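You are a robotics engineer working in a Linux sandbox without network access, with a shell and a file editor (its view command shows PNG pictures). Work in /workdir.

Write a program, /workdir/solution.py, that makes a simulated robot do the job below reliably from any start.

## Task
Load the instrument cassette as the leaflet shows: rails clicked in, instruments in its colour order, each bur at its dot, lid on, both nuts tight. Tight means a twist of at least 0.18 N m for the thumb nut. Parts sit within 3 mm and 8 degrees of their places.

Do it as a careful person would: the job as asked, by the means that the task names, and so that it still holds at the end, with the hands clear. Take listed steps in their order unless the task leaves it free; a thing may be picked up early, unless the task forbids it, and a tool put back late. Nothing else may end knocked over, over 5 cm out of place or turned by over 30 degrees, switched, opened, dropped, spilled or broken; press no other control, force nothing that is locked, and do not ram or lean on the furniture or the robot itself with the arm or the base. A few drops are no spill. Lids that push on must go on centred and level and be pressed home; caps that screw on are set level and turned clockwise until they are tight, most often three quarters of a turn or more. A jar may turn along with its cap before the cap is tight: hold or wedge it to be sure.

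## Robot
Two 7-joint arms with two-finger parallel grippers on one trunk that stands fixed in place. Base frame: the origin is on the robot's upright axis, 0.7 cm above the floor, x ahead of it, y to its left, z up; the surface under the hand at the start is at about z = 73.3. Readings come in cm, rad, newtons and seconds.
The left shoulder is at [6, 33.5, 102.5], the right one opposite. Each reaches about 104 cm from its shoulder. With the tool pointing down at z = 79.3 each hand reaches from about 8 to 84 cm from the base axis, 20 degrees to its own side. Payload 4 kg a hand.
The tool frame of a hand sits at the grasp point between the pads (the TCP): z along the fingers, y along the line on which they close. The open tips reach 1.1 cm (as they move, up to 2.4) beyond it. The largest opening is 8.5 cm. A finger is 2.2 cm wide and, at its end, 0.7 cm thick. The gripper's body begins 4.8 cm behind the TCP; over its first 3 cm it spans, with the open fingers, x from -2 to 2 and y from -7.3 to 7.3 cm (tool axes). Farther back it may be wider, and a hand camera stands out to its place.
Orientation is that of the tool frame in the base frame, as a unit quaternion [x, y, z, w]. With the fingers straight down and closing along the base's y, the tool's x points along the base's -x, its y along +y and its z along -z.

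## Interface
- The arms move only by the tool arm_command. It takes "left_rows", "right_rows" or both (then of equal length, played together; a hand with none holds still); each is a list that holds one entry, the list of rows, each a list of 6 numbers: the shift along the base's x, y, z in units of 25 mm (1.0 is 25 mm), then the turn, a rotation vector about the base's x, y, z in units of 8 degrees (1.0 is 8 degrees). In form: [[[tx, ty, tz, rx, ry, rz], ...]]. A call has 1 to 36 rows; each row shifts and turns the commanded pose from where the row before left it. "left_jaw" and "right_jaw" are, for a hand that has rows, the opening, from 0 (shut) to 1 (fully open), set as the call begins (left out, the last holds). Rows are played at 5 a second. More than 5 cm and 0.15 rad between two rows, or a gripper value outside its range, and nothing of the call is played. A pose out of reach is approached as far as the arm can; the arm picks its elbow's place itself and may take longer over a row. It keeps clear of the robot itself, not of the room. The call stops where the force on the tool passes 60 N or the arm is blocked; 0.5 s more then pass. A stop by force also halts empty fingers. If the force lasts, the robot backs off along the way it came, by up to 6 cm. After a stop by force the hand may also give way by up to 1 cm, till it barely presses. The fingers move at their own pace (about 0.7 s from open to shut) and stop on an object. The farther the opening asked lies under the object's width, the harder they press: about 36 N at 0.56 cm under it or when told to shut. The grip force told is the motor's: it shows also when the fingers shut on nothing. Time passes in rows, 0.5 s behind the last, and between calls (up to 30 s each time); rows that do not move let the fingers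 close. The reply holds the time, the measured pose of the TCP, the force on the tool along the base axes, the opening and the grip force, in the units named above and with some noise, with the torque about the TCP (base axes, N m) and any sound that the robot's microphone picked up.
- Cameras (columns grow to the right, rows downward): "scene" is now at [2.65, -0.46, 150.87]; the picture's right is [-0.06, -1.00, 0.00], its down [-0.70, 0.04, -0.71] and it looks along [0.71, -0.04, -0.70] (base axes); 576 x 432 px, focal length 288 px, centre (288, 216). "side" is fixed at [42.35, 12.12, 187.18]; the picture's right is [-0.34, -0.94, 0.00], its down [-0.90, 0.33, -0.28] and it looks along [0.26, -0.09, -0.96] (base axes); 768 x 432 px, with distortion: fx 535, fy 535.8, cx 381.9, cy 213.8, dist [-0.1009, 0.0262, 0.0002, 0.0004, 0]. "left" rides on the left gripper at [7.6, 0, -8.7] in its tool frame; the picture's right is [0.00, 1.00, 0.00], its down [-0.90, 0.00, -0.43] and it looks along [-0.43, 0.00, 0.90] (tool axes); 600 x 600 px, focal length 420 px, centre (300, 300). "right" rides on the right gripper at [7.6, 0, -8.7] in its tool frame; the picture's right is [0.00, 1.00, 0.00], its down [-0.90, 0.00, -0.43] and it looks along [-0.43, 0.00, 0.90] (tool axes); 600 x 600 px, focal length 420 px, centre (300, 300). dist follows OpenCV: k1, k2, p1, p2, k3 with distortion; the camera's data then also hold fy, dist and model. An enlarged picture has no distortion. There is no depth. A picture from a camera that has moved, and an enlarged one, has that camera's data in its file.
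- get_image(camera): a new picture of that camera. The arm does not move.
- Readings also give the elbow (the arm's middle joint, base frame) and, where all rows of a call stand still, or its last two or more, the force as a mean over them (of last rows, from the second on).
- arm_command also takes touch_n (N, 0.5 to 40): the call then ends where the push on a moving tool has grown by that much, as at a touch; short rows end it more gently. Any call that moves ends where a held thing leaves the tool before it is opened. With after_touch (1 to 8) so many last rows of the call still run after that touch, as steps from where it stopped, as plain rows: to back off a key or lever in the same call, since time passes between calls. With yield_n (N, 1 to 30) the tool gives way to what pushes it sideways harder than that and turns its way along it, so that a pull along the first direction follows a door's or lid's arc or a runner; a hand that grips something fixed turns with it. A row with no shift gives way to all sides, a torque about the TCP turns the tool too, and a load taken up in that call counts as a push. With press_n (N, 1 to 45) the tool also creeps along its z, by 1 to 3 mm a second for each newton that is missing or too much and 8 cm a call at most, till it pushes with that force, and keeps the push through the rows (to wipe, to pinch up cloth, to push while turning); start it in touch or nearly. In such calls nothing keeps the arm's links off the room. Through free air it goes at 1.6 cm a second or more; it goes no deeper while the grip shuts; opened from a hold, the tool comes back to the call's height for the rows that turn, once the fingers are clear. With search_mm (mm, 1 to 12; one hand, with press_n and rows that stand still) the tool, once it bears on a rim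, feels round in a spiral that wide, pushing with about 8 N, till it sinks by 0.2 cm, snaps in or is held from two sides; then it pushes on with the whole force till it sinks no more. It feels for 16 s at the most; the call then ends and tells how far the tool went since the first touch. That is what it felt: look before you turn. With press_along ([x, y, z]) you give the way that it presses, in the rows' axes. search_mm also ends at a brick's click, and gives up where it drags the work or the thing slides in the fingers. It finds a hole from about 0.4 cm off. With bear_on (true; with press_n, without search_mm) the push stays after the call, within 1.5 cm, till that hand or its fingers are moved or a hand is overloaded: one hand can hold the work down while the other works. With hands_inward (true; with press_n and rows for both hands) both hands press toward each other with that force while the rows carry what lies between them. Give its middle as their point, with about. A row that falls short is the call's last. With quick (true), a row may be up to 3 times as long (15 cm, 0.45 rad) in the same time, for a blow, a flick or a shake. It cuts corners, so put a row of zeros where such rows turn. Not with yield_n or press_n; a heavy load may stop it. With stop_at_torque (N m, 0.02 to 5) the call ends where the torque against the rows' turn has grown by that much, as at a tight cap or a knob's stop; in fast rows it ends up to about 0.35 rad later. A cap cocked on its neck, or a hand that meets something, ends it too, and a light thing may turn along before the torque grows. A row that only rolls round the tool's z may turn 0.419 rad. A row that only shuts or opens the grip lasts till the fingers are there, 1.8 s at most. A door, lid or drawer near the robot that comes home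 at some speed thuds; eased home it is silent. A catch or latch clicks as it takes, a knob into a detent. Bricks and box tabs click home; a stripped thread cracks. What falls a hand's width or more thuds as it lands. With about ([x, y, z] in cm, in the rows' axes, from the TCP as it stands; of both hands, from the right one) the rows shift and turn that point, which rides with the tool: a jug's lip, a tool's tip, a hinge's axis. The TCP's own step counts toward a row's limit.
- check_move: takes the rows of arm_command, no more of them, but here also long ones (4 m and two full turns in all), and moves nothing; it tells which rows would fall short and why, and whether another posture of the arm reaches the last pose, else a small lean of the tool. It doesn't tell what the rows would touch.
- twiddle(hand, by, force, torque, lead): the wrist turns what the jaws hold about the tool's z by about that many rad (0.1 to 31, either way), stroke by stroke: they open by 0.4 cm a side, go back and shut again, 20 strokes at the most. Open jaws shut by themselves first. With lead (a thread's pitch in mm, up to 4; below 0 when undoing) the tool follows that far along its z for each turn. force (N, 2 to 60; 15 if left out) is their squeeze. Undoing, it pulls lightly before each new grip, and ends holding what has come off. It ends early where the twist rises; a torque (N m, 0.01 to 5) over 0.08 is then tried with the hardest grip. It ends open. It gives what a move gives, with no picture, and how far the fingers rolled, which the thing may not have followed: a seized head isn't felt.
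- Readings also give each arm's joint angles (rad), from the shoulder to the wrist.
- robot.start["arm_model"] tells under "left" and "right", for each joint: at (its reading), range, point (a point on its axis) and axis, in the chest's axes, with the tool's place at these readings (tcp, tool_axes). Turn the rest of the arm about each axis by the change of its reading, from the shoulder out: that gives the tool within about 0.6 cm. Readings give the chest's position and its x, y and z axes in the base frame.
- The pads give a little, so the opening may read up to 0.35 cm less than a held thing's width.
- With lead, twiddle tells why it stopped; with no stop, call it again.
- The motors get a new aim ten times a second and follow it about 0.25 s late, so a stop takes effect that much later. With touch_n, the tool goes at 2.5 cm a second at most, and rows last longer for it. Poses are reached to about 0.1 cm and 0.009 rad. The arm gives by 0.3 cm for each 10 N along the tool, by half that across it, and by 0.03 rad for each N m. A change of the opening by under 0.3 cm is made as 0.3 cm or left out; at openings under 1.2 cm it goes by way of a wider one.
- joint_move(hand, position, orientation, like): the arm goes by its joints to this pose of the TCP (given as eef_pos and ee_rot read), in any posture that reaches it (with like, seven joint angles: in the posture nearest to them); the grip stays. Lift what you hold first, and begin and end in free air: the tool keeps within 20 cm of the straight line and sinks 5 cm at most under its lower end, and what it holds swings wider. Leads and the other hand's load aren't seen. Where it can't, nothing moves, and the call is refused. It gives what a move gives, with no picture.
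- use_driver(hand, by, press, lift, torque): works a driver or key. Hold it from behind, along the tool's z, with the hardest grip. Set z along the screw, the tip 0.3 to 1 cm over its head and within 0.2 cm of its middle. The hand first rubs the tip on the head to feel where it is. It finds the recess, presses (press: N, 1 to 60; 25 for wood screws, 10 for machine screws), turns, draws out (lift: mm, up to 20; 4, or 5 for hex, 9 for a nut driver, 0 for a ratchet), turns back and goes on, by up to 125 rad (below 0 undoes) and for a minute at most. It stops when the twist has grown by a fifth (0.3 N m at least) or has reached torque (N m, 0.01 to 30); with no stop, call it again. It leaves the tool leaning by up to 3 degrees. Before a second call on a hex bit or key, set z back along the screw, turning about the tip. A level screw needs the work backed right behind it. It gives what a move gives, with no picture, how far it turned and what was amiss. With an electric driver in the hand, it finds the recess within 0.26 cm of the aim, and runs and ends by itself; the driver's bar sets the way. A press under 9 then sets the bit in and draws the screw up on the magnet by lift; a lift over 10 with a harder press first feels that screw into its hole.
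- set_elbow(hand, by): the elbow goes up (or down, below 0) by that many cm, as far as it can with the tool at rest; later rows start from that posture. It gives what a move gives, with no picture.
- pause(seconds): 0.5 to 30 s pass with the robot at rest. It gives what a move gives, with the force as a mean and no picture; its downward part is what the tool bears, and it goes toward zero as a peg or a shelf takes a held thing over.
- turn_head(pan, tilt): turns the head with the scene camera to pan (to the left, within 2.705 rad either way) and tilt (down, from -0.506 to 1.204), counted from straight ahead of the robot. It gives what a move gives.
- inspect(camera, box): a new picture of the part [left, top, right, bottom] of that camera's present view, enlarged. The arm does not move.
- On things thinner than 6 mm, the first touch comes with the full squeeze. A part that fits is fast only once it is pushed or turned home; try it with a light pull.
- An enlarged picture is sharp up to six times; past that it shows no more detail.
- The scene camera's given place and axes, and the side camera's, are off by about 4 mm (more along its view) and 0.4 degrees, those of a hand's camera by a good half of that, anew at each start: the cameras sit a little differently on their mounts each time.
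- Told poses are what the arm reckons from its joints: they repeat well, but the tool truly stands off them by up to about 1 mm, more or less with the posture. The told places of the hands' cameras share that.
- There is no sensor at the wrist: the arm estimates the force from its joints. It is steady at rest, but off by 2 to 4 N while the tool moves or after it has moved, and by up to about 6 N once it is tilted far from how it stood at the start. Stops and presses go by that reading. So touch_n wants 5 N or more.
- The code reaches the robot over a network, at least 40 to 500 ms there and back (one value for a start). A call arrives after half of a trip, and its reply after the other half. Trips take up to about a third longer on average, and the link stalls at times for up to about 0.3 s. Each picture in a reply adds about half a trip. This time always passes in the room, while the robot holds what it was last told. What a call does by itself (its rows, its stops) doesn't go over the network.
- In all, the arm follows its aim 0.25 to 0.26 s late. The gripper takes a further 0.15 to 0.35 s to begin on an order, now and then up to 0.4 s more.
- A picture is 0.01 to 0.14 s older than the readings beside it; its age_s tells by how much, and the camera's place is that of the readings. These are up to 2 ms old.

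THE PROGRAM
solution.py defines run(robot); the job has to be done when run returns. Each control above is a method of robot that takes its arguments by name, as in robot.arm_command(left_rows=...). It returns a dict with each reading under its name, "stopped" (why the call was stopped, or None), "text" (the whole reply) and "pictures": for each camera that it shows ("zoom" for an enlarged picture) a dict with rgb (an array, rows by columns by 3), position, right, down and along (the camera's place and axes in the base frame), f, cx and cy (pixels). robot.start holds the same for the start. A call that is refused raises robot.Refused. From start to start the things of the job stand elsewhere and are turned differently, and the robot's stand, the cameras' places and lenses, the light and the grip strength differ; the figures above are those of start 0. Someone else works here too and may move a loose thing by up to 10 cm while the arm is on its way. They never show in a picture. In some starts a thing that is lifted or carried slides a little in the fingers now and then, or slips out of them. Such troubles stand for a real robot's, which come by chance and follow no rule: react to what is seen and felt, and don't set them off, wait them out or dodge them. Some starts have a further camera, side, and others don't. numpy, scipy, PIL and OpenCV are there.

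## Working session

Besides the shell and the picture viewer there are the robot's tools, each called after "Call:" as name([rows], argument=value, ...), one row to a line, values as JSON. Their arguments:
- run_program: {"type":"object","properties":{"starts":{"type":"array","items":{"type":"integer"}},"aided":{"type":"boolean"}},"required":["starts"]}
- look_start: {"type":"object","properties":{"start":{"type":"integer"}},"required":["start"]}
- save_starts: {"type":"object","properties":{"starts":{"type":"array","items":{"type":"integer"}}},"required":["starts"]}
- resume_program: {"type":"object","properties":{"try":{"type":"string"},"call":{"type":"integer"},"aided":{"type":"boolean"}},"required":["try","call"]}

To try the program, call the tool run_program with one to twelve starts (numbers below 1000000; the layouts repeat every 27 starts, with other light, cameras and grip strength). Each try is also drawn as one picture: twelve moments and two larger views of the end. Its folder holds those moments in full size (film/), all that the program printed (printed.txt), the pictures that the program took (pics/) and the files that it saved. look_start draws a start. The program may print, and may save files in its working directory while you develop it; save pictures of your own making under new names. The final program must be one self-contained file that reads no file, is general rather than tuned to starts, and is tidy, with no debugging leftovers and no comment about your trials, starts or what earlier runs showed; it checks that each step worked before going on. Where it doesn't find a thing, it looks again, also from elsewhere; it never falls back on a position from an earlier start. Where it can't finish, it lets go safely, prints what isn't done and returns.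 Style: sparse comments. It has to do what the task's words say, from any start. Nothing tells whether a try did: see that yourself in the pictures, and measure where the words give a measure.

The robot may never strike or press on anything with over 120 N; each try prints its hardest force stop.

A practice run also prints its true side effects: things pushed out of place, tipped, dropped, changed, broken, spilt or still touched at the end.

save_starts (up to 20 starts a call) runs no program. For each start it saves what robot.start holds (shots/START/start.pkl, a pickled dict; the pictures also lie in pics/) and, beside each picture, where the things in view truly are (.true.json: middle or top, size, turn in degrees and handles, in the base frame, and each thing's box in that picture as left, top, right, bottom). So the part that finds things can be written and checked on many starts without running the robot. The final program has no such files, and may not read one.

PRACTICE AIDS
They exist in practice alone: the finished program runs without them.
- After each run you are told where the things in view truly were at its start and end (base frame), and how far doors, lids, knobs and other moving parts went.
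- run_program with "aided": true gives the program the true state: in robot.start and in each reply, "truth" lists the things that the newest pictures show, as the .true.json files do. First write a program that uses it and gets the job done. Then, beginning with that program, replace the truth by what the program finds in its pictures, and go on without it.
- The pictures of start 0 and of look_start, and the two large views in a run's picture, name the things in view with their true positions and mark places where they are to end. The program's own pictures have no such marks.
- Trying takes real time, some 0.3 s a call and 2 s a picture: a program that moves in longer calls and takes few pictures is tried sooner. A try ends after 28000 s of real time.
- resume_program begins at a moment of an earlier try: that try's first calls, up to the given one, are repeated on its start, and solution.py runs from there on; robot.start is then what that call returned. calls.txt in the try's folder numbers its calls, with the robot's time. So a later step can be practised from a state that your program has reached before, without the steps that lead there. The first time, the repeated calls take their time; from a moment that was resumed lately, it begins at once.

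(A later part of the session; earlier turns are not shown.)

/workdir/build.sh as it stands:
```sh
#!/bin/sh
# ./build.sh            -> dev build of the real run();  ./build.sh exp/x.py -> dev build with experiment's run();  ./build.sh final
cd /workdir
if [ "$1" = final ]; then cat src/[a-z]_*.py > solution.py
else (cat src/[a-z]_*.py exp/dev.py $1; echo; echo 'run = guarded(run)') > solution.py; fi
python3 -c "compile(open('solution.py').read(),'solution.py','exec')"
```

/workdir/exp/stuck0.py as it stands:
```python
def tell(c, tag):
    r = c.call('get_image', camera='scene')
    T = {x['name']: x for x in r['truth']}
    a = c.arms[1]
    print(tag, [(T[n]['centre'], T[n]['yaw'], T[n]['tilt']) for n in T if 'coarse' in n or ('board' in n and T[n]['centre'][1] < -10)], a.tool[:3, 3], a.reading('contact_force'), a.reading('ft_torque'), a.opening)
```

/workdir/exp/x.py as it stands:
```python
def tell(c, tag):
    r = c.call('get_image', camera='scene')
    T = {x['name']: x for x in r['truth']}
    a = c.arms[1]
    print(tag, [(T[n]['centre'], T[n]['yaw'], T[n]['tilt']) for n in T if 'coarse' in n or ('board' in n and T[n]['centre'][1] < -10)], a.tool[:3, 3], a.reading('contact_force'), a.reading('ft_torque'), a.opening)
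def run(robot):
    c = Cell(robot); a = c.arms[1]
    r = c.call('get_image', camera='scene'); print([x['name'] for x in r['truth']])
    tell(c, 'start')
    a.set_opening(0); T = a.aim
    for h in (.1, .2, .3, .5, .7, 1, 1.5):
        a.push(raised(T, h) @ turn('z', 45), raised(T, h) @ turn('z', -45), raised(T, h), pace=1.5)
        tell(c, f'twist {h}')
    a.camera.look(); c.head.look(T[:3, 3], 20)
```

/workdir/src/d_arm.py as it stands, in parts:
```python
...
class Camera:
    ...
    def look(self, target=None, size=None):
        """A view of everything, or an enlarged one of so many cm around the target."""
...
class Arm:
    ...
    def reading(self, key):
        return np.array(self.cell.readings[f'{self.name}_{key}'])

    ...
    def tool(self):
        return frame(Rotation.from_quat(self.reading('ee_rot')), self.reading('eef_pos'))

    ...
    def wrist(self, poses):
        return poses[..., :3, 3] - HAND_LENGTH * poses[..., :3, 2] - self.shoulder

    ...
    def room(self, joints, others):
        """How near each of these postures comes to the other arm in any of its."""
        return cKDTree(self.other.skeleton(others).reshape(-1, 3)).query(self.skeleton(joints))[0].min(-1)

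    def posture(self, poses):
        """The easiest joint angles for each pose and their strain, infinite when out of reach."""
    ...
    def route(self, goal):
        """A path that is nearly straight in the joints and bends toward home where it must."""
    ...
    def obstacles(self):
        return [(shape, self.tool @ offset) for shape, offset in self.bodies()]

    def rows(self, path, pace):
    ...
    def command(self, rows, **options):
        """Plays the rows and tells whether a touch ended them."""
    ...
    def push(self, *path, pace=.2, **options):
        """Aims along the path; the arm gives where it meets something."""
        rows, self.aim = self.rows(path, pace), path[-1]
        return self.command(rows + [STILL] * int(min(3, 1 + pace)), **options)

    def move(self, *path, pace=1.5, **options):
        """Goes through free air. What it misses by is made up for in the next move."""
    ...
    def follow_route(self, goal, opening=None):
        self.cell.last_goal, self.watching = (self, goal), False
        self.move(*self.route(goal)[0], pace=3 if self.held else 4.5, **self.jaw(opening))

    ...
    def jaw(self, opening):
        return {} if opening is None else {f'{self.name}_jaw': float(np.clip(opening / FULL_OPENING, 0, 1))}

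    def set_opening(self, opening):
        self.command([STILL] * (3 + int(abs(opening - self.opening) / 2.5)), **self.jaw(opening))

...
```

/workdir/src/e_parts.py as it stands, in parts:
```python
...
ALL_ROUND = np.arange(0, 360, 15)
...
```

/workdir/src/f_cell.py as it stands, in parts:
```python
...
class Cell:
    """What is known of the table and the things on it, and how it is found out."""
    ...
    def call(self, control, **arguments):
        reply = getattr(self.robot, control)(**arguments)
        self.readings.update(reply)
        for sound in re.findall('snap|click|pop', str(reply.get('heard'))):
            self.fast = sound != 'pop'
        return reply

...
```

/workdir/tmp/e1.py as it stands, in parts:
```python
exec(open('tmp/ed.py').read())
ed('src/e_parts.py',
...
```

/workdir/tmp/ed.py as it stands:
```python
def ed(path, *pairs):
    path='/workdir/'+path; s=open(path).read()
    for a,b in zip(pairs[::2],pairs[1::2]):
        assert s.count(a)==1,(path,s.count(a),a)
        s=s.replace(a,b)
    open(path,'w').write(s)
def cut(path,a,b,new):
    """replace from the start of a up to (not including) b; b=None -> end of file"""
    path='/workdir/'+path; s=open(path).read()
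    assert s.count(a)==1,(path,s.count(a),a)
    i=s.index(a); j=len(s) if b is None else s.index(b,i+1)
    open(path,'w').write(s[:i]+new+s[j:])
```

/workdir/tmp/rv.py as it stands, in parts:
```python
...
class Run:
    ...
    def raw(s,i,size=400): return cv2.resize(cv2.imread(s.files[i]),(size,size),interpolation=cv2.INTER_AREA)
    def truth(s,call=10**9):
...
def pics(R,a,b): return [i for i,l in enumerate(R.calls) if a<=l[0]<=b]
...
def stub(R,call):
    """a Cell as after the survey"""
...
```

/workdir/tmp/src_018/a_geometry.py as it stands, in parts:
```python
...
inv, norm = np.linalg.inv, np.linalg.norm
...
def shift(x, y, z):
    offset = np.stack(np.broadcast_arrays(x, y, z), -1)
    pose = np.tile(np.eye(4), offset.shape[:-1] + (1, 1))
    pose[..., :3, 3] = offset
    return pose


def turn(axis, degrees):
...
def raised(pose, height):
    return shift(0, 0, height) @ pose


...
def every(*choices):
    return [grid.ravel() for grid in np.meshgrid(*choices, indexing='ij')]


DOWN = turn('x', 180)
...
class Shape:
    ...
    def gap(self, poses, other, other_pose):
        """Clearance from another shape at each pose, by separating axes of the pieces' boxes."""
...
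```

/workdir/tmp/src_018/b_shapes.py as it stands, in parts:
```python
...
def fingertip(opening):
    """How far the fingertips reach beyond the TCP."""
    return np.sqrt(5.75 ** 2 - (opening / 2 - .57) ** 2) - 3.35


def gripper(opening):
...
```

```bash
cd /workdir; cat > tmp/a.py <<'EOF'
exec(open('tmp/rv.py').read())
R=Run('018_start39')
ids=pics(R,485,492); print(ids)
cv2.imwrite('tmp/a.png',np.hstack([R.raw(i,450) for i in ids]))
T=R.truth(493)
for n in T:
    if 'board' in n or 'coarse' in n: print(T[n])
print({k:v for k,v in R.L[492][4].items() if k.startswith('left')})
EOF
python3 tmp/a.py
```

```text
[196, 197, 198, 199]
[{'name': 'coarse sanding bur', 'centre': [73.4, -33.5, 76.0], 'size': [1.3, 1.3, 3.6], 'yaw': 5.0, 'tilt': 0, 'foot_top_z': [74.2, 77.8]}]
[{'name': 'cassette left board', 'centre': [60.5, 27.1, 74.2], 'size': [26.8, 27.0, 1.8], 'yaw': -92.0, 'tilt': 0, 'foot_top_z': [73.3, 75.1]}]
[{'name': 'cassette right board', 'centre': [62.2, -34.9, 74.3], 'size': [26.8, 27.0, 2.0], 'yaw': -88.0, 'tilt': 0, 'foot_top_z': [73.3, 75.3]}]
{'left_eef_pos': [64.99, 16.38, 100.21], 'left_ee_rot': [0.497, 0.817, -0.276, 0.096], 'left_contact_force': [0.9, 1.6, -1.2], 'left_ft_torque': [-0.35, 0.18, 0.14], 'left_gripper_width': 8.51, 'left_grip_force': 0.0, 'left_joint angles': [0.11, 0.85, 0.304, 0.878, -0.785, 1.644, -1.909], 'left_elbow': [37.61, 30.09, 130.1], 'left_mean force': [0.78, 1.4, -1.02], "left joints allow a turn about the tool's z of": [5.585, -1.222]}
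```

View /workdir/tmp/a.png

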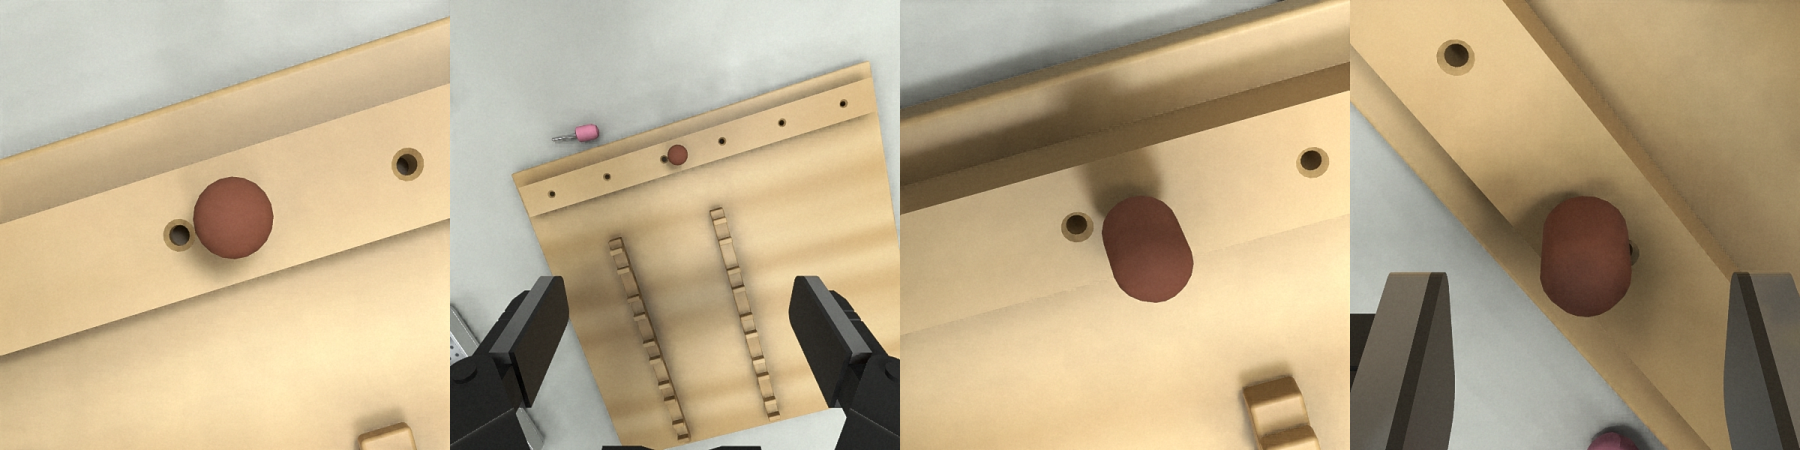

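```bash
cd /workdir; cat exp/stuck0.py > exp/x.py; cat >> exp/x.py <<'EOF'
def run(robot):
    c = Cell(robot); l, a = c.arms
    P = shift(65, -31.5, 74.1)
    yaw, lean, roll = every(ALL_ROUND, (35, 45, 55), (0, 180))
    tools = P @ shift(0, 0, 1.1 * np.sin(np.radians(lean))) @ turn('z', yaw) @ turn('y', lean) @ turn('z', roll) @ DOWN @ shift(0, 0, -fingertip(0))
    j, s = l.posture(tools); room = l.room(j, a.joints)
    i = np.argmin(s - room / 3 + lean / 50); print(yaw[i], lean[i], roll[i], s[i], room[i])
    l.follow_route(raised(tools[i], 2), 0)
    print(l.push(raised(tools[i], -4), pace=.25, touch_n=35), l.tool[:3, 3], tools[i][:3, 3], l.reading('contact_force'))
    a.set_opening(0); T = a.aim
    try:
        for h in (.2, .4, .6, .8, 1, 1.3, 1.6, 2, 2.5):
            a.push(raised(T, h), pace=.1)
            tell(c, f'pull {h}'); print('   L', l.reading('contact_force'))
    finally:
        a.camera.look(); c.head.look(T[:3, 3], 20); l.camera.look(T[:3, 3], 12)
EOF
./build.sh exp/x.py
```

```text
(no output)
```

Call:
resume_program(try="018_start39", call=493, aided=true)

```text
start 39: the program ran to its end; ended at 746 s after 1 calls; force stops 0; side effects: none; picture: runs/020_start39/film.png
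truly, at the start (base frame, cm): instrument cassette middle [57.1, -4.3, 75.1], turned -79.0 degrees; tapered bur middle [71.1, -28.1, 74.7], turned -5.0 degrees; diamond bur middle [79.1, -49.4, 73.8], turned 55.0 degrees; ceramic bur middle [71.8, -41.8, 74.5], turned -174.0 degrees; coarse sanding bur middle [73.4, -33.5, 76.0], turned 6.0 degrees; fine sanding bur middle [76.7, -26.6, 73.9], turned -4.0 degrees; polishing bur middle [69.5, -38.7, 74.6], turned 0.0 degrees; bur block middle [60.8, -49.6, 74.7], turned 32.0 degrees; blunt probe middle [59.1, -31.5, 75.3], turned -88.0 degrees; small curette middle [67.1, -31.3, 75.3], turned -88.0 degrees; groove file middle [51.1, -31.8, 75.3], turned -88.0 degrees; edge lifter middle [63.1, -31.4, 75.3], turned -88.0 degrees; packing spatula middle [55.1, -31.7, 75.3], turned -88.0 degrees; cassette lid middle [65.7, 26.9, 76.7], turned -92.0 degrees; silicone rail middle [49.0, 33.7, 74.7], turned -154.0 degrees; silicone rail middle [54.6, 30.8, 75.0], turned -2.0 degrees
truly, at the end (base frame, cm): instrument cassette middle [57.2, -4.2, 75.1], turned -79.0 degrees; tapered bur middle [61.9, 2.1, 75.9], turned -108.0 degrees; diamond bur middle [62.3, 0.0, 75.9], turned 106.0 degrees; ceramic bur middle [62.8, -2.2, 75.9], turned 71.0 degrees; coarse sanding bur middle [73.4, -33.5, 76.0], turned 5.0 degrees; fine sanding bur middle [76.7, -26.6, 73.9], turned -4.0 degrees; polishing bur middle [42.5, -14.2, 73.8], turned 90.0 degrees; bur block middle [63.0, -3.5, 74.6], turned -79.0 degrees; blunt probe middle [51.1, -5.3, 75.0], turned -79.0 degrees; small curette middle [53.4, -5.0, 75.1], turned -79.0 degrees; groove file middle [55.5, -4.4, 75.0], turned -79.0 degrees; edge lifter middle [57.7,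 -4.0, 75.0], turned -79.0 degrees; packing spatula middle [60.0, -3.7, 75.0], turned -79.0 degrees; cassette lid middle [65.7, 26.9, 76.7], turned -92.0 degrees; silicone rail middle [56.3, -8.4, 74.7], turned 101.0 degrees; silicone rail middle [54.8, -0.6, 74.7], turned -79.0 degrees
150 35 180 0.021244718857536544 9.970523676820061
^^^^^^^^^^^^^^^^^^^^^^^^^^^^^
  File "solution.py", line 722, in push
    return self.command(rows + [STILL] * int(min(3, 1 + pace)), **options)
           ~~~~~~~~~~~~^^^^^^^^^^^^^^^^^^^^^^^^^^^^^^^^^^^^^^^^^^^^^^^^^^^
  File "solution.py", line 716, in command
    raise Setback(reply['stopped'] or f'the {self.name} arm does not reach there')
<run_path>.Setback: the left arm does not reach there
```

```bash
cd /workdir; head -3 runs/020_start39/out.txt | cut -c1-400; cat > tmp/a.py <<'EOF'
exec(open('tmp/rv.py').read())
R=Run('018_start39')
c=stub(R,493); l,a=c.arms
for p in [(65,-31.5,74.1),(70,-25,74.1),(73,-23,75.3),(62,-31.5,74.1)]:
    P = shift(*p)
    yaw, lean, roll = every(ALL_ROUND, (35, 45, 55), (0, 180))
    tools = P @ shift(0, 0, 1.1 * np.sin(np.radians(lean))) @ turn('z', yaw) @ turn('y', lean) @ turn('z', roll) @ DOWN @ shift(0, 0, -fingertip(0))
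    j, s = l.posture(tools); room = l.room(j, a.joints)
    i = np.argmin(s - room / 3 + lean / 50); print(yaw[i], lean[i], roll[i], s[i], room[i], norm(l.wrist(tools[i])))
EOF
python3 tmp/a.py
```

```text
   #1 746s l rows=24 jaw=0.00 [ 66.78 -24.36  83.22] F [-1.2  1.3 -1.4] w 0.0 31.1  left hand out of reach, approached as far as the arm can: row 19 (row 19: the arm would meet the other arm; short by 3.4 cm and 0.14 rad)
 Traceback (most recent call last):
  File "solution.py", line 1899, in run
150 35 180 0.021244718857536544 9.970523676820061 69.42448501809747
120 35 0 0.02488318651410973 10.76926962965811 68.42104332772736
120 35 180 0.024382242910662866 11.88153189008645 69.68285884856566
150 35 0 0.030441546145850373 12.803067714419855 67.63187662475289
```

View /workdir/runs/020_start39/film.png

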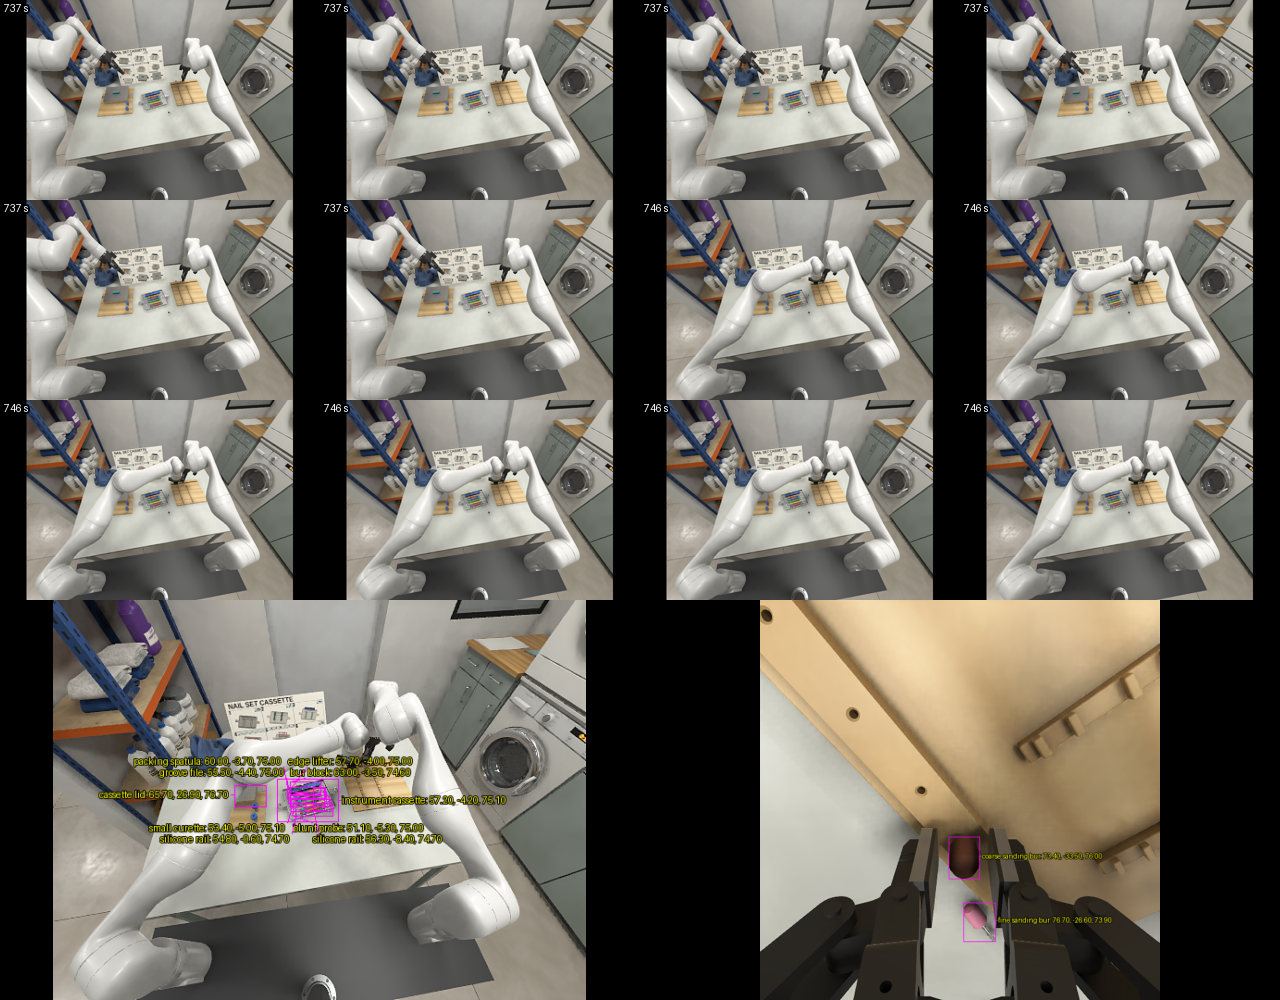

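```bash
cd /workdir; cat > tmp/a.py <<'EOF'
exec(open('tmp/rv.py').read())
R=Run('018_start39')
c=stub(R,493); l,a=c.arms
for p in [(60,-31.5,74.1),(62,-31.5,74.1),(70,-24,74.1),(73.5,-23,75.3)]:
    P = shift(*p)
    yaw, lean, roll = every(ALL_ROUND, (35, 45, 55, 62), (0, 180))
    tools = P @ shift(0, 0, 1.1 * np.sin(np.radians(lean))) @ turn('z', yaw) @ turn('y', lean) @ turn('z', roll) @ DOWN @ shift(0, 0, -fingertip(0))
    j, s = l.posture(tools); room = l.room(j, a.joints); gap=gripper(0).gap(tools,*a.obstacles()[0])
    for i in np.argsort(s - room / 3 -gap/3)[:4]: 
        path,js=l.route(raised(tools[i],2))
        print(p,yaw[i], lean[i], roll[i], '%.2f room %.1f gap %.1f wrist %.1f'%(s[i], room[i],gap[i], norm(l.wrist(tools[i]))), l.room(js,a.joints).min().round(1), gripper(0).gap(path,*a.obstacles()[0]).min().round(1))
EOF
python3 tmp/a.py
```

```text
(60, -31.5, 74.1) 180 62 180 0.25 room 15.6 gap 7.8 wrist 70.0 14.1 5.3
(60, -31.5, 74.1) 180 62 0 0.25 room 15.6 gap 7.8 wrist 70.0 14.1 5.3
(60, -31.5, 74.1) 135 55 180 0.02 room 15.1 gap 7.3 wrist 57.6 13.2 4.5
(60, -31.5, 74.1) 165 62 180 0.32 room 15.6 gap 7.7 wrist 63.5 9.3 0.5
(62, -31.5, 74.1) 135 62 180 0.01 room 13.4 gap 6.1 wrist 57.3 11.7 2.7
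(62, -31.5, 74.1) 150 62 180 0.12 room 13.6 gap 6.2 wrist 59.6 11.1 2.2
(62, -31.5, 74.1) 165 45 0 0.14 room 13.2 gap 6.6 wrist 67.3 12.1 3.4
(62, -31.5, 74.1) 165 55 0 0.29 room 13.5 gap 6.8 wrist 65.2 12.4 3.6
(70, -24, 74.1) 120 62 180 0.11 room 12.5 gap 5.6 wrist 59.7 12.2 3.0
(70, -24, 74.1) 135 62 180 0.00 room 12.3 gap 5.3 wrist 57.6 12.0 3.1
(70, -24, 74.1) 105 45 0 0.14 room 12.0 gap 5.9 wrist 67.4 11.8 3.3
(70, -24, 74.1) 105 55 0 0.29 room 12.3 gap 6.1 wrist 65.2 12.1 3.4
(73.5, -23, 75.3) 105 55 0 0.24 room 12.6 gap 6.3 wrist 67.7 12.5 4.2
(73.5, -23, 75.3) 105 55 180 0.24 room 12.6 gap 6.1 wrist 67.7 12.5 4.5
(73.5, -23, 75.3) 105 62 0 0.34 room 12.8 gap 6.0 wrist 66.8 12.6 4.3
(73.5, -23, 75.3) 105 62 180 0.34 room 12.8 gap 6.0 wrist 66.8 12.6 4.3
```

```bash
cd /workdir; cat >> exp/stuck0.py <<'EOF'
def hold(c, p=(60, -31.5, 74.1), yaw=135, lean=55, roll=180, force=35):
    l, a = c.arms
    tool = shift(*p) @ shift(0, 0, 1.1 * np.sin(np.radians(lean))) @ turn('z', yaw) @ turn('y', lean) @ turn('z', roll) @ DOWN @ shift(0, 0, -fingertip(0))
    l.follow_route(raised(tool, 2), 0)
    print(l.push(raised(tool, -4), pace=.25, touch_n=force), l.tool[:3, 3], tool[:3, 3], l.reading('contact_force'))
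EOF
cat exp/stuck0.py > exp/x.py; cat >> exp/x.py <<'EOF'
def run(robot):
    c = Cell(robot); l, a = c.arms
    hold(c)
    a.set_opening(0); T = a.aim
    try:
        for h in (.2, .4, .6, .8, 1, 1.3, 1.6, 2, 2.5):
            a.push(raised(T, h), pace=.1)
            tell(c, f'pull {h}'); print('   L', l.reading('contact_force'))
    finally:
        a.camera.look(); c.head.look(T[:3, 3], 20); l.camera.look(T[:3, 3], 12)
EOF
./build.sh exp/x.py
```

```text
(no output)
```

Call:
resume_program(try="018_start39", call=493, aided=true)

```text
start 39: the program ran to its end; ended at 761 s after 19 calls; force stops 0; side effects: cs right is still touched; picture: runs/021_start39/film.png
truly, at the start (base frame, cm): instrument cassette middle [57.1, -4.3, 75.1], turned -79.0 degrees; tapered bur middle [71.1, -28.1, 74.7], turned -5.0 degrees; diamond bur middle [79.1, -49.4, 73.8], turned 55.0 degrees; ceramic bur middle [71.8, -41.8, 74.5], turned -174.0 degrees; coarse sanding bur middle [73.4, -33.5, 76.0], turned 6.0 degrees; fine sanding bur middle [76.7, -26.6, 73.9], turned -4.0 degrees; polishing bur middle [69.5, -38.7, 74.6], turned 0.0 degrees; bur block middle [60.8, -49.6, 74.7], turned 32.0 degrees; blunt probe middle [59.1, -31.5, 75.3], turned -88.0 degrees; small curette middle [67.1, -31.3, 75.3], turned -88.0 degrees; groove file middle [51.1, -31.8, 75.3], turned -88.0 degrees; edge lifter middle [63.1, -31.4, 75.3], turned -88.0 degrees; packing spatula middle [55.1, -31.7, 75.3], turned -88.0 degrees; cassette lid middle [65.7, 26.9, 76.7], turned -92.0 degrees; silicone rail middle [49.0, 33.7, 74.7], turned -154.0 degrees; silicone rail middle [54.6, 30.8, 75.0], turned -2.0 degrees
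truly, at the end (base frame, cm): instrument cassette middle [57.2, -4.2, 75.1], turned -79.0 degrees; coarse sanding bur middle [73.9, -33.0, 75.9], turned 10.0 degrees; fine sanding bur middle [76.7, -26.6, 73.9], turned -4.0 degrees; bur block middle [63.0, -3.5, 74.6], turned -79.0 degrees; blunt probe middle [51.1, -5.3, 75.0], turned -79.0 degrees; small curette middle [53.4, -5.0, 75.1], turned -79.0 degrees; groove file middle [55.5, -4.4, 75.0], turned -79.0 degrees; edge lifter middle [57.7, -4.0, 75.0], turned -79.0 degrees; packing spatula middle [60.0, -3.7, 75.0], turned -79.0 degrees; cassette lid middle [65.7, 26.9, 76.7], turned -92.0 degrees; silicone rail middle [56.3, -8.4, 74.7], turned 101.0 degrees; silicone rail middle [54.8, -0.6, 74.7], turned -79.0 degrees; thumb nut middle [49.3, 17.5, 76.1], turned 178.0 degrees; thumb nut middle [54.3, 17.3, 76.1], turned 178.0 degrees; cassette right board middle [62.8, -35.3, 74.3], turned -84.0 degrees; cassette leaflet middle [88.1, 4.4, 86.6], turned -85.0 degrees
True [ 59.06 -30.6   76.29] [ 58.63 -30.13  76.36] [-0.8  1.2  2. ]
pull 0.2 [([73.6, -33.3, 75.9], 6.0, 0)] [ 73.35 -33.57  78.63] [ 0.2  0.9 -1.3] [-0.14 -0.18 -0.32] 1.29
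   L [-1.6  2.2  3.8]
pull 0.4 [([73.6, -33.1, 75.9], 7.0, 0)] [ 73.36 -33.56  78.84] [0.1 1.9 0.7] [-0.18 -0.21 -0.13] 1.29
   L [-0.8  1.3  2.8]
pull 0.6 [([73.7, -33.1, 75.9], 7.0, 0)] [ 73.34 -33.58  79.04] [-0.8  1.6 -0.9] [-0.29 -0.02 -0.14] 1.29
   L [-0.6  0.9  3. ]
pull 0.8 [([73.8, -33.0, 75.9], 9.0, 0)] [ 73.4  -33.55  79.25] [0.  0.6 0.5] [-0.2  -0.28 -0.19] 1.29
   L [-5.1  5.2  7.1]
pull 1 [([73.9, -33.0, 75.9], 10.0, 0)] [ 73.43 -33.52  79.73] [-1.5  0.8  9.6] [ 0.28  1.09 -0.02] 1.07
   L [0.3 0.6 2.3]
    return self.command(rows + [STILL] * int(min(3, 1 + pace)), **options)
           ~~~~~~~~~~~~^^^^^^^^^^^^^^^^^^^^^^^^^^^^^^^^^^^^^^^^^^^^^^^^^^^
  File "solution.py", line 716, in command
    raise Setback(reply['stopped'] or f'the {self.name} arm does not reach there')
<run_path>.Setback: stopped in row 1 (right hand): the held thing left the tool; the commanded pose is now the measured one
```

```bash
cd /workdir; cat > tmp/a.py <<'EOF'
exec(open('tmp/rv.py').read())
R=Run('018_start39'); last=None; n=0
for l in R.calls:
    if l[0]<485: continue
    T={t['name']:t for t in l[4].get('truth') or []}
    b=T.get('coarse sanding bur'); B=T.get('cassette right board')
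    if b is None: continue
    s=f"{b['centre']} {b['yaw']} {b['tilt']} {b['foot_top_z']}"
    if s!=last and n<45: print(l[0],s,(B['centre'],B['yaw'],B['tilt']) if B else ''); last=s; n+=1
EOF
python3 tmp/a.py; grep -n "left the tool" -B3 runs/018_start39/out.txt | grep "#" | cut -c1-130 | head -30
```

```text
486 [73.4, -33.5, 76.0] 5.0 0 [74.2, 77.8] ([62.2, -34.9, 74.3], -88.0, 0)
496 [73.7, -33.1, 76.5] 7.0 1 [74.7, 78.3] 
503 [73.7, -33.1, 75.9] 7.0 1 [74.1, 77.7] 
516 [74.0, -35.6, 76.0] 4.0 0 [74.2, 77.8] 
528 [74.2, -35.6, 77.1] 5.0 3 [75.3, 78.9] 
533 [73.4, -25.8, 75.9] 25.0 1 [74.1, 77.7] 
543 [73.6, -25.9, 76.7] 22.0 2 [74.9, 78.5] 
548 [74.7, -25.7, 75.9] 21.0 1 [74.1, 77.7] 
561 [73.8, -23.9, 76.0] 22.0 2 [74.2, 77.8] 
573 [74.0, -23.8, 76.6] 24.0 2 [74.8, 78.4] 
578 [74.0, -23.9, 75.9] 24.0 0 [74.1, 77.7] 
591 [74.5, -23.8, 75.9] 24.0 1 [74.1, 77.7] 
603 [74.4, -23.9, 76.9] 19.0 2 [75.1, 78.7] 
608 [74.6, -23.8, 75.9] 18.0 0 [74.1, 77.7] 
618 [74.8, -23.4, 77.0] 15.0 3 [75.1, 78.8] 
621 [74.9, -23.3, 75.9] 15.0 2 [74.1, 77.7] 
636 [75.0, -23.3, 75.9] 14.0 2 [74.1, 77.7] 
651 [75.3, -22.9, 75.9] 15.0 2 [74.1, 77.7] 
666 [75.2, -23.0, 75.9] 15.0 2 [74.1, 77.7] 
678 [74.9, -23.7, 77.1] 10.0 6 [75.3, 79.0] 
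684 [75.7, -25.2, 76.0] 6.0 9 [74.1, 77.8] ([64.9, -28.1, 74.3], -80.0, 0)
699 [75.5, -25.1, 76.4] 14.0 3 [74.6, 78.2] 
720 [75.6, -25.6, 77.9] 7.0 12 [76.0, 79.7] 
723 [64.2, -6.1, 78.0] 79.0 9 [76.1, 79.8] ([63.6, -17.3, 75.7], -7.0, 5)
752 [64.1, -6.1, 78.0] 79.0 8 [76.1, 79.8] 
754 [64.5, -6.0, 77.9] 78.0 8 [76.1, 79.8] 
755 [64.5, -6.0, 78.0] 78.0 8 [76.1, 79.8] 
762 [64.4, -6.0, 78.1] 78.0 6 [76.2, 79.9] 
794 [64.5, -6.0, 78.1] 78.0 6 [76.2, 79.9] 
825 [64.6, -5.9, 78.1] 78.0 6 [76.2, 79.9] 
834 [64.7, -5.8, 78.1] 78.0 6 [76.2, 79.9] 
835 [64.7, -5.8, 78.1] 78.0 6 [76.3, 79.9] 
836 [64.7, -5.8, 78.1] 78.0 6 [76.2, 79.9] 
843 [64.7, -5.8, 78.0] 78.0 6 [76.2, 79.9] 
856 [64.7, -5.8, 78.1] 78.0 6 [76.2, 79.9] 
886 [64.8, -5.8, 78.1] 78.0 6 [76.2, 79.9] 
895 [64.8, -5.8, 78.0] 78.0 6 [76.2, 79.9] 
897 [64.8, -5.8, 78.0] 77.0 6 [76.2, 79.9] 
904 [64.8, -5.8, 78.1] 78.0 6 [76.2, 79.9] 
927 [64.8, -5.8, 77.9] 78.0 6 [76.1, 79.7] 
936 [64.9, -5.8, 77.9] 77.0 7 [76.0, 79.7] 
937 [64.9, -5.8, 77.9] 78.0 7 [76.0, 79.7] 
946 [64.8, -5.6, 77.9] 77.0 6 [76.1, 79.7] 
961 [64.8, -5.6, 77.9] 77.0 7 [76.1, 79.7] 
970 [64.8, -5.6, 77.9] 77.0 7 [76.1, 79.8] 
1417-     #495 743s r rows=6 [ 73.34 -33.57  80.05] F [ 0.6  0.6 -4.7] w 1.29 38.8 
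1420:     #497 744s r rows=17 [ 73.35 -33.62  80.98] F [-0.9  1.7  0. ] w 0.0 31.1  stopped in row 1 (right hand): the held thing 
1485-     #509 765s r rows=5 jaw=0.27 [ 73.64 -33.06  79.99] F [-1.8  0.   0.1] w 2.29 0.1 
1486-     #510 767s r rows=7 touch_n=8 [ 73.67 -33.04  78.32] F [ 0.  -0.2  0.9] w 2.29 0.1 
1487-     #511 770s r rows=3 jaw=0.00 [ 73.7  -33.04  78.36] F [0.9 1.  1.8] w 1.26 38.5 
1488:     #512 771s r rows=6 [ 73.67 -33.02  80.2 ] F [-0.2 -0.1  0.3] w 0.0 31.4  stopped in row 6 (right hand): the held thing l
1556-     #527 796s r rows=6 [ 74.09 -35.67  80.04] F [ 0.8  0.4 -3. ] w 1.29 38.5 
1559:     #529 798s r rows=21 [ 71.85 -23.21  85.7 ] F [0.9 1.5 2. ] w 0.0 32.3  stopped in row 8 (right hand): the held thing lef
1628-     #542 818s r rows=6 [ 73.48 -25.9   79.96] F [ 0.5  2.  -3.2] w 1.29 38.8 
1631:     #544 819s r rows=21 [ 72.72 -23.45  85.55] F [-0.7  1.8  0.2] w 0.0 31.3  stopped in row 4 (right hand): the held thing 
1712-     #554 835s r rows=5 jaw=0.27 [ 74.66 -25.62  80.05] F [-1.2  0.2  0. ] w 2.33 0.0 
1713-     #555 837s r rows=7 touch_n=8 [ 74.64 -25.59  78.31] F [-0.2  0.8  0.7] w 2.33 0.0 
1714-     #556 839s r rows=3 jaw=0.00 [ 74.68 -25.67  78.25] F [-1.6  0.3  0.2] w 1.29 38.7 
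1715:     #557 840s r rows=6 [ 74.68 -25.65  79.31] F [ 0.1  0.9 -1.1] w 0.0 28.7  stopped in row 3 (right hand): the held thing l
1795-     #572 866s r rows=6 [ 73.89 -23.9   80.01] F [-0.3  1.  -0.8] w 1.29 39.2 
1798:     #574 867s r rows=17 [ 73.86 -23.98  82.84] F [-1.9  2.8  0.9] w 0.0 29.2  stopped in row 2 (right hand): the held thing 
1873-     #584 882s r rows=5 jaw=0.27 [ 73.21 -24.06  80.33] F [0.1 0.3 0.6] w 2.33 0.2 
1874-     #585 884s r rows=7 touch_n=8 [ 73.16 -24.07  78.61] F [-0.6 -0.8  0.1] w 2.33 0.0 
1875-     #586 885s r rows=3 jaw=0.00 [ 73.18 -24.03  78.62] F [-0.5 -0.1  0.3] w 1.29 39.2 
1876:     #587 887s r rows=6 [ 73.27 -24.1   80.35] F [-0.7 -1.1 -0.2] w 0.0 27.8  stopped in row 6 (right hand): the held thing l
1956-     #602 913s r rows=6 [ 73.85 -24.36  80.25] F [-0.6 -0.6 -2.5] w 1.29 38.8 
1959:     #604 914s r rows=18 [ 73.8  -24.11  85.69] F [ 0.3 -0.6 -0.2] w 0.0 31.6  stopped in row 3 (right hand): the held thing 
2034-     #617 937s r rows=6 [ 74.12 -24.41  80.19] F [-3.  -0.6 -0.5] w 1.29 38.3 
2037:     #619 938s r rows=16 [ 74.05 -24.2   85.69] F [-0.6 -0.1  0. ] w 0.0 29.1  stopped in row 3 (right hand): the held thing 
2100-     #629 954s r rows=5 jaw=0.27 [ 74.01 -23.1   80.31] F [-1.1 -0.5  1. ] w 2.37 0.0 
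2101-     #630 956s r rows=7 touch_n=8 [ 74.   -23.1   78.53] F [-1.4  0.1  2.5] w 2.37 0.0 
2102-     #631 958s r rows=3 jaw=0.00 [ 74.03 -23.07  78.63] F [-1.   0.2  3.4] w 1.29 38.1 
2103:     #632 960s r rows=6 [ 74.1  -23.11  80.29] F [ 0.5  1.2 -0.1] w 0.0 27.3  stopped in row 6 (right hand): the held thing l
2177-     #644 982s r rows=5 jaw=0.27 [ 74.34 -23.97  80.23] F [ 0.2 -0.1  0.6] w 2.33 0.1 
2178-     #645 984s r rows=7 touch_n=8 [ 74.39 -23.92  78.51] F [-1.4 -0.1  1.7] w 2.33 0.0 
```

```bash
cd /workdir; python3 - <<'EOF'
exec(open('tmp/ed.py').read())
ed('exp/stuck0.py', "print(l.push(raised(tool, -4), pace=.25, touch_n=force), l.tool", "print(l.push(raised(tool, -force / 20), pace=.25), l.tool")
EOF
cat exp/stuck0.py > exp/x.py; cat >> exp/x.py <<'EOF'
def run(robot):
    c = Cell(robot); l, a = c.arms
    hold(c)
    T = a.aim
    def regrip():
        r = c.call('get_image', camera='right')
        b = [x for x in r['truth'] if 'coarse' in x['name']][0]['centre']
        T[:2, 3] = b[:2]
        a.set_opening(2.5); a.move(raised(T, 2.5), pace=.5); a.push(raised(T, -.3), pace=.4); a.set_opening(0)
    def attempt(tag, *path, pace):
        regrip()
        try:
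            for p in path:
                a.aim, rows = p(), a.rows([p()], pace); a.command(rows); tell(c, tag)
        except Setback as e: tell(c, tag + ' lost')
    attempt('fast', lambda: raised(T, .6), pace=1)
    attempt('slow', lambda: raised(T, 0), lambda: raised(T, .3), lambda: raised(T, .6), pace=.1)
    foot = lambda d: T @ shift(0, 0, 3.7) @ turn('x', d) @ shift(0, 0, -3.4)
    attempt('lever', *[lambda d=d: foot(d) for d in (5, 10, 20, 0)], pace=.1)
    print('L', l.reading('contact_force'))
    a.camera.look(); l.camera.look(T[:3, 3], 12)
EOF
./build.sh exp/x.py
```

```text
(no output)
```

Call:
resume_program(try="018_start39", call=493, aided=true)

```text
start 39: the program ran to its end; ended at 784 s after 34 calls; force stops 0; side effects: cs right is still touched; picture: runs/022_start39/film.png
truly, at the start (base frame, cm): instrument cassette middle [57.1, -4.3, 75.1], turned -79.0 degrees; tapered bur middle [71.1, -28.1, 74.7], turned -5.0 degrees; diamond bur middle [79.1, -49.4, 73.8], turned 55.0 degrees; ceramic bur middle [71.8, -41.8, 74.5], turned -174.0 degrees; coarse sanding bur middle [73.4, -33.5, 76.0], turned 6.0 degrees; fine sanding bur middle [76.7, -26.6, 73.9], turned -4.0 degrees; polishing bur middle [69.5, -38.7, 74.6], turned 0.0 degrees; bur block middle [60.8, -49.6, 74.7], turned 32.0 degrees; blunt probe middle [59.1, -31.5, 75.3], turned -88.0 degrees; small curette middle [67.1, -31.3, 75.3], turned -88.0 degrees; groove file middle [51.1, -31.8, 75.3], turned -88.0 degrees; edge lifter middle [63.1, -31.4, 75.3], turned -88.0 degrees; packing spatula middle [55.1, -31.7, 75.3], turned -88.0 degrees; cassette lid middle [65.7, 26.9, 76.7], turned -92.0 degrees; silicone rail middle [49.0, 33.7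, 74.7], turned -154.0 degrees; silicone rail middle [54.6, 30.8, 75.0], turned -2.0 degrees
truly, at the end (base frame, cm): instrument cassette middle [57.2, -4.2, 75.1], turned -79.0 degrees; coarse sanding bur middle [73.4, -33.5, 76.0], turned 6.0 degrees; fine sanding bur middle [78.6, -26.4, 73.9], turned -174.0 degrees; bur block middle [63.0, -3.5, 74.6], turned -79.0 degrees; blunt probe middle [51.1, -5.3, 75.0], turned -79.0 degrees; small curette middle [53.4, -5.0, 75.1], turned -79.0 degrees; groove file middle [55.5, -4.4, 75.0], turned -79.0 degrees; edge lifter middle [57.7, -4.0, 75.0], turned -79.0 degrees; packing spatula middle [60.0, -3.7, 75.0], turned -79.0 degrees; cassette lid middle [65.7, 26.9, 76.7], turned -92.0 degrees; silicone rail middle [56.3, -8.4, 74.7], turned 101.0 degrees; silicone rail middle [54.8, -0.6, 74.7], turned -79.0 degrees; thumb nut middle [49.3, 17.5, 76.1], turned 178.0 degrees; thumb nut middle [54.3, 17.3, 76.1], turned 178.0 degrees; cassette right board middle [62.3, -35.3, 74.3], turned -88.0 degrees; cassette leaflet middle [88.1, 4.4, 86.6], turned -85.0 degrees
False [ 58.75 -30.29  76.32] [ 58.63 -30.13  76.36] [-4.7  6.3 16. ]
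fast [([73.6, -33.4, 76.1], 6.0, 2)] [ 73.33 -33.73  78.3 ] [ 1.8 -2.1 -9.2] [-0.18  0.26  0.03] 1.29
slow [([73.9, -33.1, 75.9], 6.0, 1)] [ 73.57 -33.56  78.18] [-1.2 -0.2 -4.3] [-0.27 -0.16 -0.04] 1.29
slow [([74.3, -32.9, 76.1], 7.0, 2)] [ 73.69 -33.65  78.33] [  5.4  -0.6 -12.5] [-0.36  0.01 -0.17] 1.29
slow lost [([74.9, -32.0, 75.9], 9.0, 2)] [ 73.65 -33.39  79.21] [-1.2  1.2  0.4] [-0.19 -0.08  0.04] 0.0
lever [([74.4, -32.3, 75.9], 8.0, 7)] [ 74.57 -31.87  78.09] [0.6 1.6 0.8] [-0.07 -0.04 -0.07] 1.29
lever [([74.0, -32.8, 75.9], 7.0, 16)] [ 74.4  -31.67  78.  ] [-1.8  0.7  3.5] [-0.15  0.45 -0.24] 1.29
lever lost [([73.4, -33.5, 76.0], 6.0, 17)] [ 73.96 -31.42  77.77] [-0.3  1.4  0.7] [-0.21 -0.02 -0.1 ] 0.0
L [-2.9  0.9 -1.3]
```

```bash
cd /workdir; cat exp/stuck0.py > exp/x.py; cat >> exp/x.py <<'EOF'
def tell(c, tag):
    r = c.call('get_image', camera='left')
    T = {x['name']: x for x in r['truth']}
    l, a = c.arms
    print(tag, [(T[n]['centre'], T[n]['yaw'], T[n]['tilt']) for n in T if 'coarse' in n or 'right board' in n], a.tool[:3, 3], a.reading('contact_force'), l.reading('contact_force'))
def run(robot):
    c = Cell(robot); l, a = c.arms
    a.move(raised(a.aim, 4))
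    T = shift(75.3, -33.5, 76.9 + fingertip(0)) @ turn('z', -90) @ DOWN
    a.move(raised(T, 3), **a.jaw(0)); a.move(T, pace=.5)
    hold(c, force=60)
    try:
        for d in (.6, 1, 1.4, 1.8, 2.2, 2.6, 3, 3.5, 4):
            a.push(shift(-d, 0, -max(0, d - 1.4) * .5) @ T, pace=.15); tell(c, f'{d}')
    finally:
        a.camera.look(); l.camera.look(T[:3, 3] - (2, 0, 3), 12)
EOF
./build.sh exp/x.py
```

```text
(no output)
```

Call:
resume_program(try="018_start39", call=493, aided=true)

```text
start 39: the program ran to its end; ended at 771 s after 26 calls; force stops 0; side effects: cs right is still touched; picture: runs/023_start39/film.png
truly, at the start (base frame, cm): instrument cassette middle [57.1, -4.3, 75.1], turned -79.0 degrees; tapered bur middle [71.1, -28.1, 74.7], turned -5.0 degrees; diamond bur middle [79.1, -49.4, 73.8], turned 55.0 degrees; ceramic bur middle [71.8, -41.8, 74.5], turned -174.0 degrees; coarse sanding bur middle [73.4, -33.5, 76.0], turned 6.0 degrees; fine sanding bur middle [76.7, -26.6, 73.9], turned -4.0 degrees; polishing bur middle [69.5, -38.7, 74.6], turned 0.0 degrees; bur block middle [60.8, -49.6, 74.7], turned 32.0 degrees; blunt probe middle [59.1, -31.5, 75.3], turned -88.0 degrees; small curette middle [67.1, -31.3, 75.3], turned -88.0 degrees; groove file middle [51.1, -31.8, 75.3], turned -88.0 degrees; edge lifter middle [63.1, -31.4, 75.3], turned -88.0 degrees; packing spatula middle [55.1, -31.7, 75.3], turned -88.0 degrees; cassette lid middle [65.7, 26.9, 76.7], turned -92.0 degrees; silicone rail middle [49.0, 33.7, 74.7], turned -154.0 degrees; silicone rail middle [54.6, 30.8, 75.0], turned -2.0 degrees
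truly, at the end (base frame, cm): instrument cassette middle [57.2, -4.2, 75.1], turned -79.0 degrees; coarse sanding bur middle [72.3, -35.2, 76.9], turned 4.0 degrees; fine sanding bur middle [76.7, -26.6, 73.9], turned -4.0 degrees; bur block middle [63.0, -3.5, 74.6], turned -79.0 degrees; blunt probe middle [51.1, -5.3, 75.0], turned -79.0 degrees; small curette middle [53.4, -5.0, 75.1], turned -79.0 degrees; groove file middle [55.5, -4.4, 75.0], turned -79.0 degrees; edge lifter middle [57.7, -4.0, 75.0], turned -79.0 degrees; packing spatula middle [60.0, -3.7, 75.0], turned -79.0 degrees; cassette lid middle [65.7, 26.9, 76.7], turned -92.0 degrees; silicone rail middle [56.3, -8.4, 74.7], turned 101.0 degrees; silicone rail middle [54.8, -0.6, 74.7], turned -79.0 degrees; thumb nut middle [49.3, 17.5, 76.1], turned 178.0 degrees; thumb nut middle [54.3, 17.3, 76.1], turned 178.0 degrees; cassette right board middle [61.1, -35.9, 74.3], turned -90.0 degrees; cassette leaflet middle [88.1, 4.4, 86.6], turned -85.0 degrees
False [ 59.   -30.65  76.29] [ 58.63 -30.13  76.36] [-5.4  5.6 25. ]
0.6 [([73.3, -33.9, 76.0], 6.0, 2), ([62.2, -35.5, 74.3], -88.0, 0)] [ 74.9  -33.38  79.36] [ 4.1 -0.3 -1. ] [-1.9  1.5 23.6]
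1 [([72.9, -34.2, 76.0], 5.0, 3), ([61.7, -35.6, 74.3], -88.0, 0)] [ 74.46 -33.42  79.38] [6.4 0.1 1.2] [-0.1 -2.  21.7]
1.4 [([72.7, -34.4, 76.0], 5.0, 0), ([61.5, -35.7, 74.3], -89.0, 0)] [ 73.96 -33.32  79.48] [1.1 4.2 3. ] [-0.8 -1.8 22. ]
1.8 [([72.3, -34.8, 76.0], 4.0, 9), ([61.2, -35.8, 74.3], -90.0, 0)] [ 73.48 -33.51  78.96] [ 2.1  2.2 -0.7] [-1.1 -2.6 22.8]
2.2 [([72.3, -35.0, 76.1], 4.0, 15), ([61.1, -35.9, 74.3], -90.0, 0)] [ 73.09 -33.43  78.91] [-0.3  1.3  0.5] [-1.4 -2.1 22.5]
2.6 [([72.3, -35.2, 76.4], 4.0, 18), ([61.1, -35.9, 74.3], -90.0, 0)] [ 72.75 -33.48  78.68] [-0.4  0.4 -1.1] [-1.3 -2.4 22.2]
3 [([72.3, -35.2, 76.8], 4.0, 16), ([61.1, -35.9, 74.3], -90.0, 0)] [ 72.34 -33.48  78.45] [ 0.6  0.4 -1. ] [-1.3 -2.3 22.1]
3.5 [([72.3, -35.2, 76.9], 4.0, 15), ([61.1, -35.9, 74.3], -90.0, 0)] [ 71.89 -33.41  78.25] [0.2 1.5 0.8] [-1.3 -2.2 22.4]
4 [([72.3, -35.2, 76.9], 4.0, 15), ([61.1, -35.9, 74.3], -90.0, 0)] [ 71.35 -33.44  77.98] [-0.2  0.6  0.3] [-1.3 -2.1 22.3]
```

```bash
cd /workdir; cat > tmp/a.py <<'EOF'
exec(open('tmp/rv.py').read())
R=Run('023_start39')
n=len(R.calls)
cv2.imwrite('tmp/a.png',np.hstack([R.raw(i,600) for i in (n-2,n-1)]))
EOF
python3 tmp/a.py
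```

```text
(no output)
```

View /workdir/tmp/a.png

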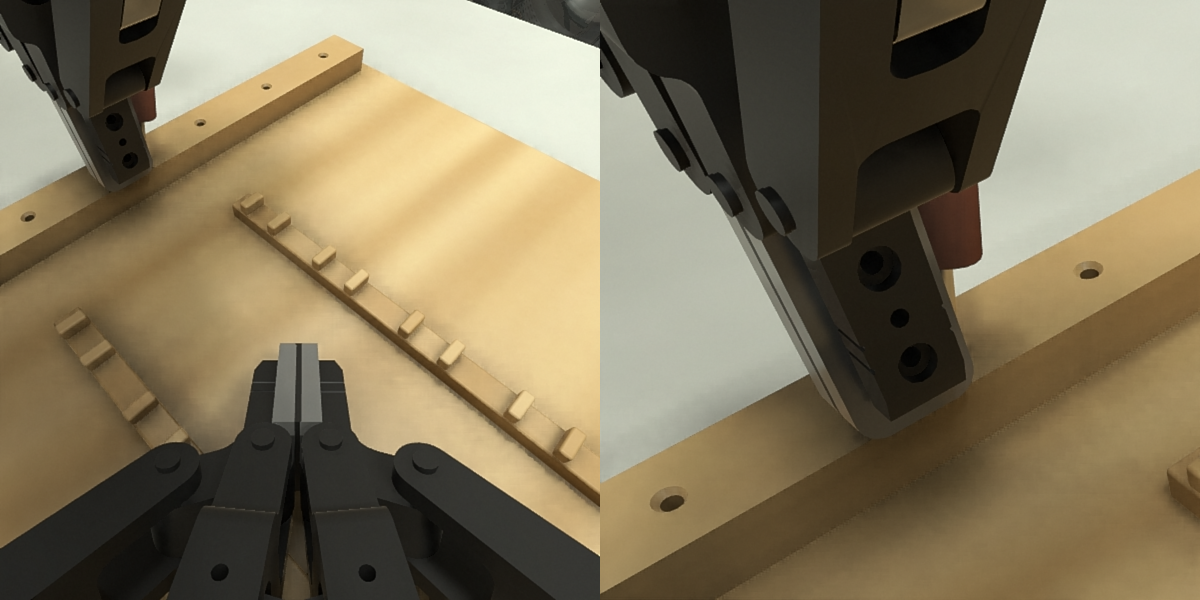

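```bash
cd /workdir; cat > exp/x.py <<'EOF'
def tell(c, tag):
    r = c.call('get_image', camera='right')
    T = {x['name']: x for x in r['truth']}
    l, a = c.arms
    print(tag, [(T[n]['centre'], T[n]['yaw'], T[n]['tilt']) for n in T if 'coarse' in n or 'right board' in n], a.tool[:3, 3], a.reading('contact_force'), a.opening)
def run(robot):
    c = Cell(robot); l, a = c.arms
    a.move(raised(a.aim, 3))
    T = shift(73.35, -33.59, 78.4) @ turn('z', 182) @ DOWN
    a.move(raised(T, 3)); a.move(T, pace=.5); a.set_opening(0); tell(c, 'grip')
    try:
        for d, h in ((10, 0), (20, 0), (0, 0), (-10, 0), (-20, 0), (0, 0), (0, .5), (0, 1), (0, 2), (0, 3)):
            a.push(raised(T, h) @ shift(0, 0, 3.7) @ turn('x', d) @ shift(0, 0, -3.7), pace=.3); tell(c, f'{d} {h}')
    finally:
        a.camera.look(); l.camera.look(T[:3, 3] - (2, 0, 3), 12)
EOF
./build.sh exp/x.py
```

```text
(no output)
```

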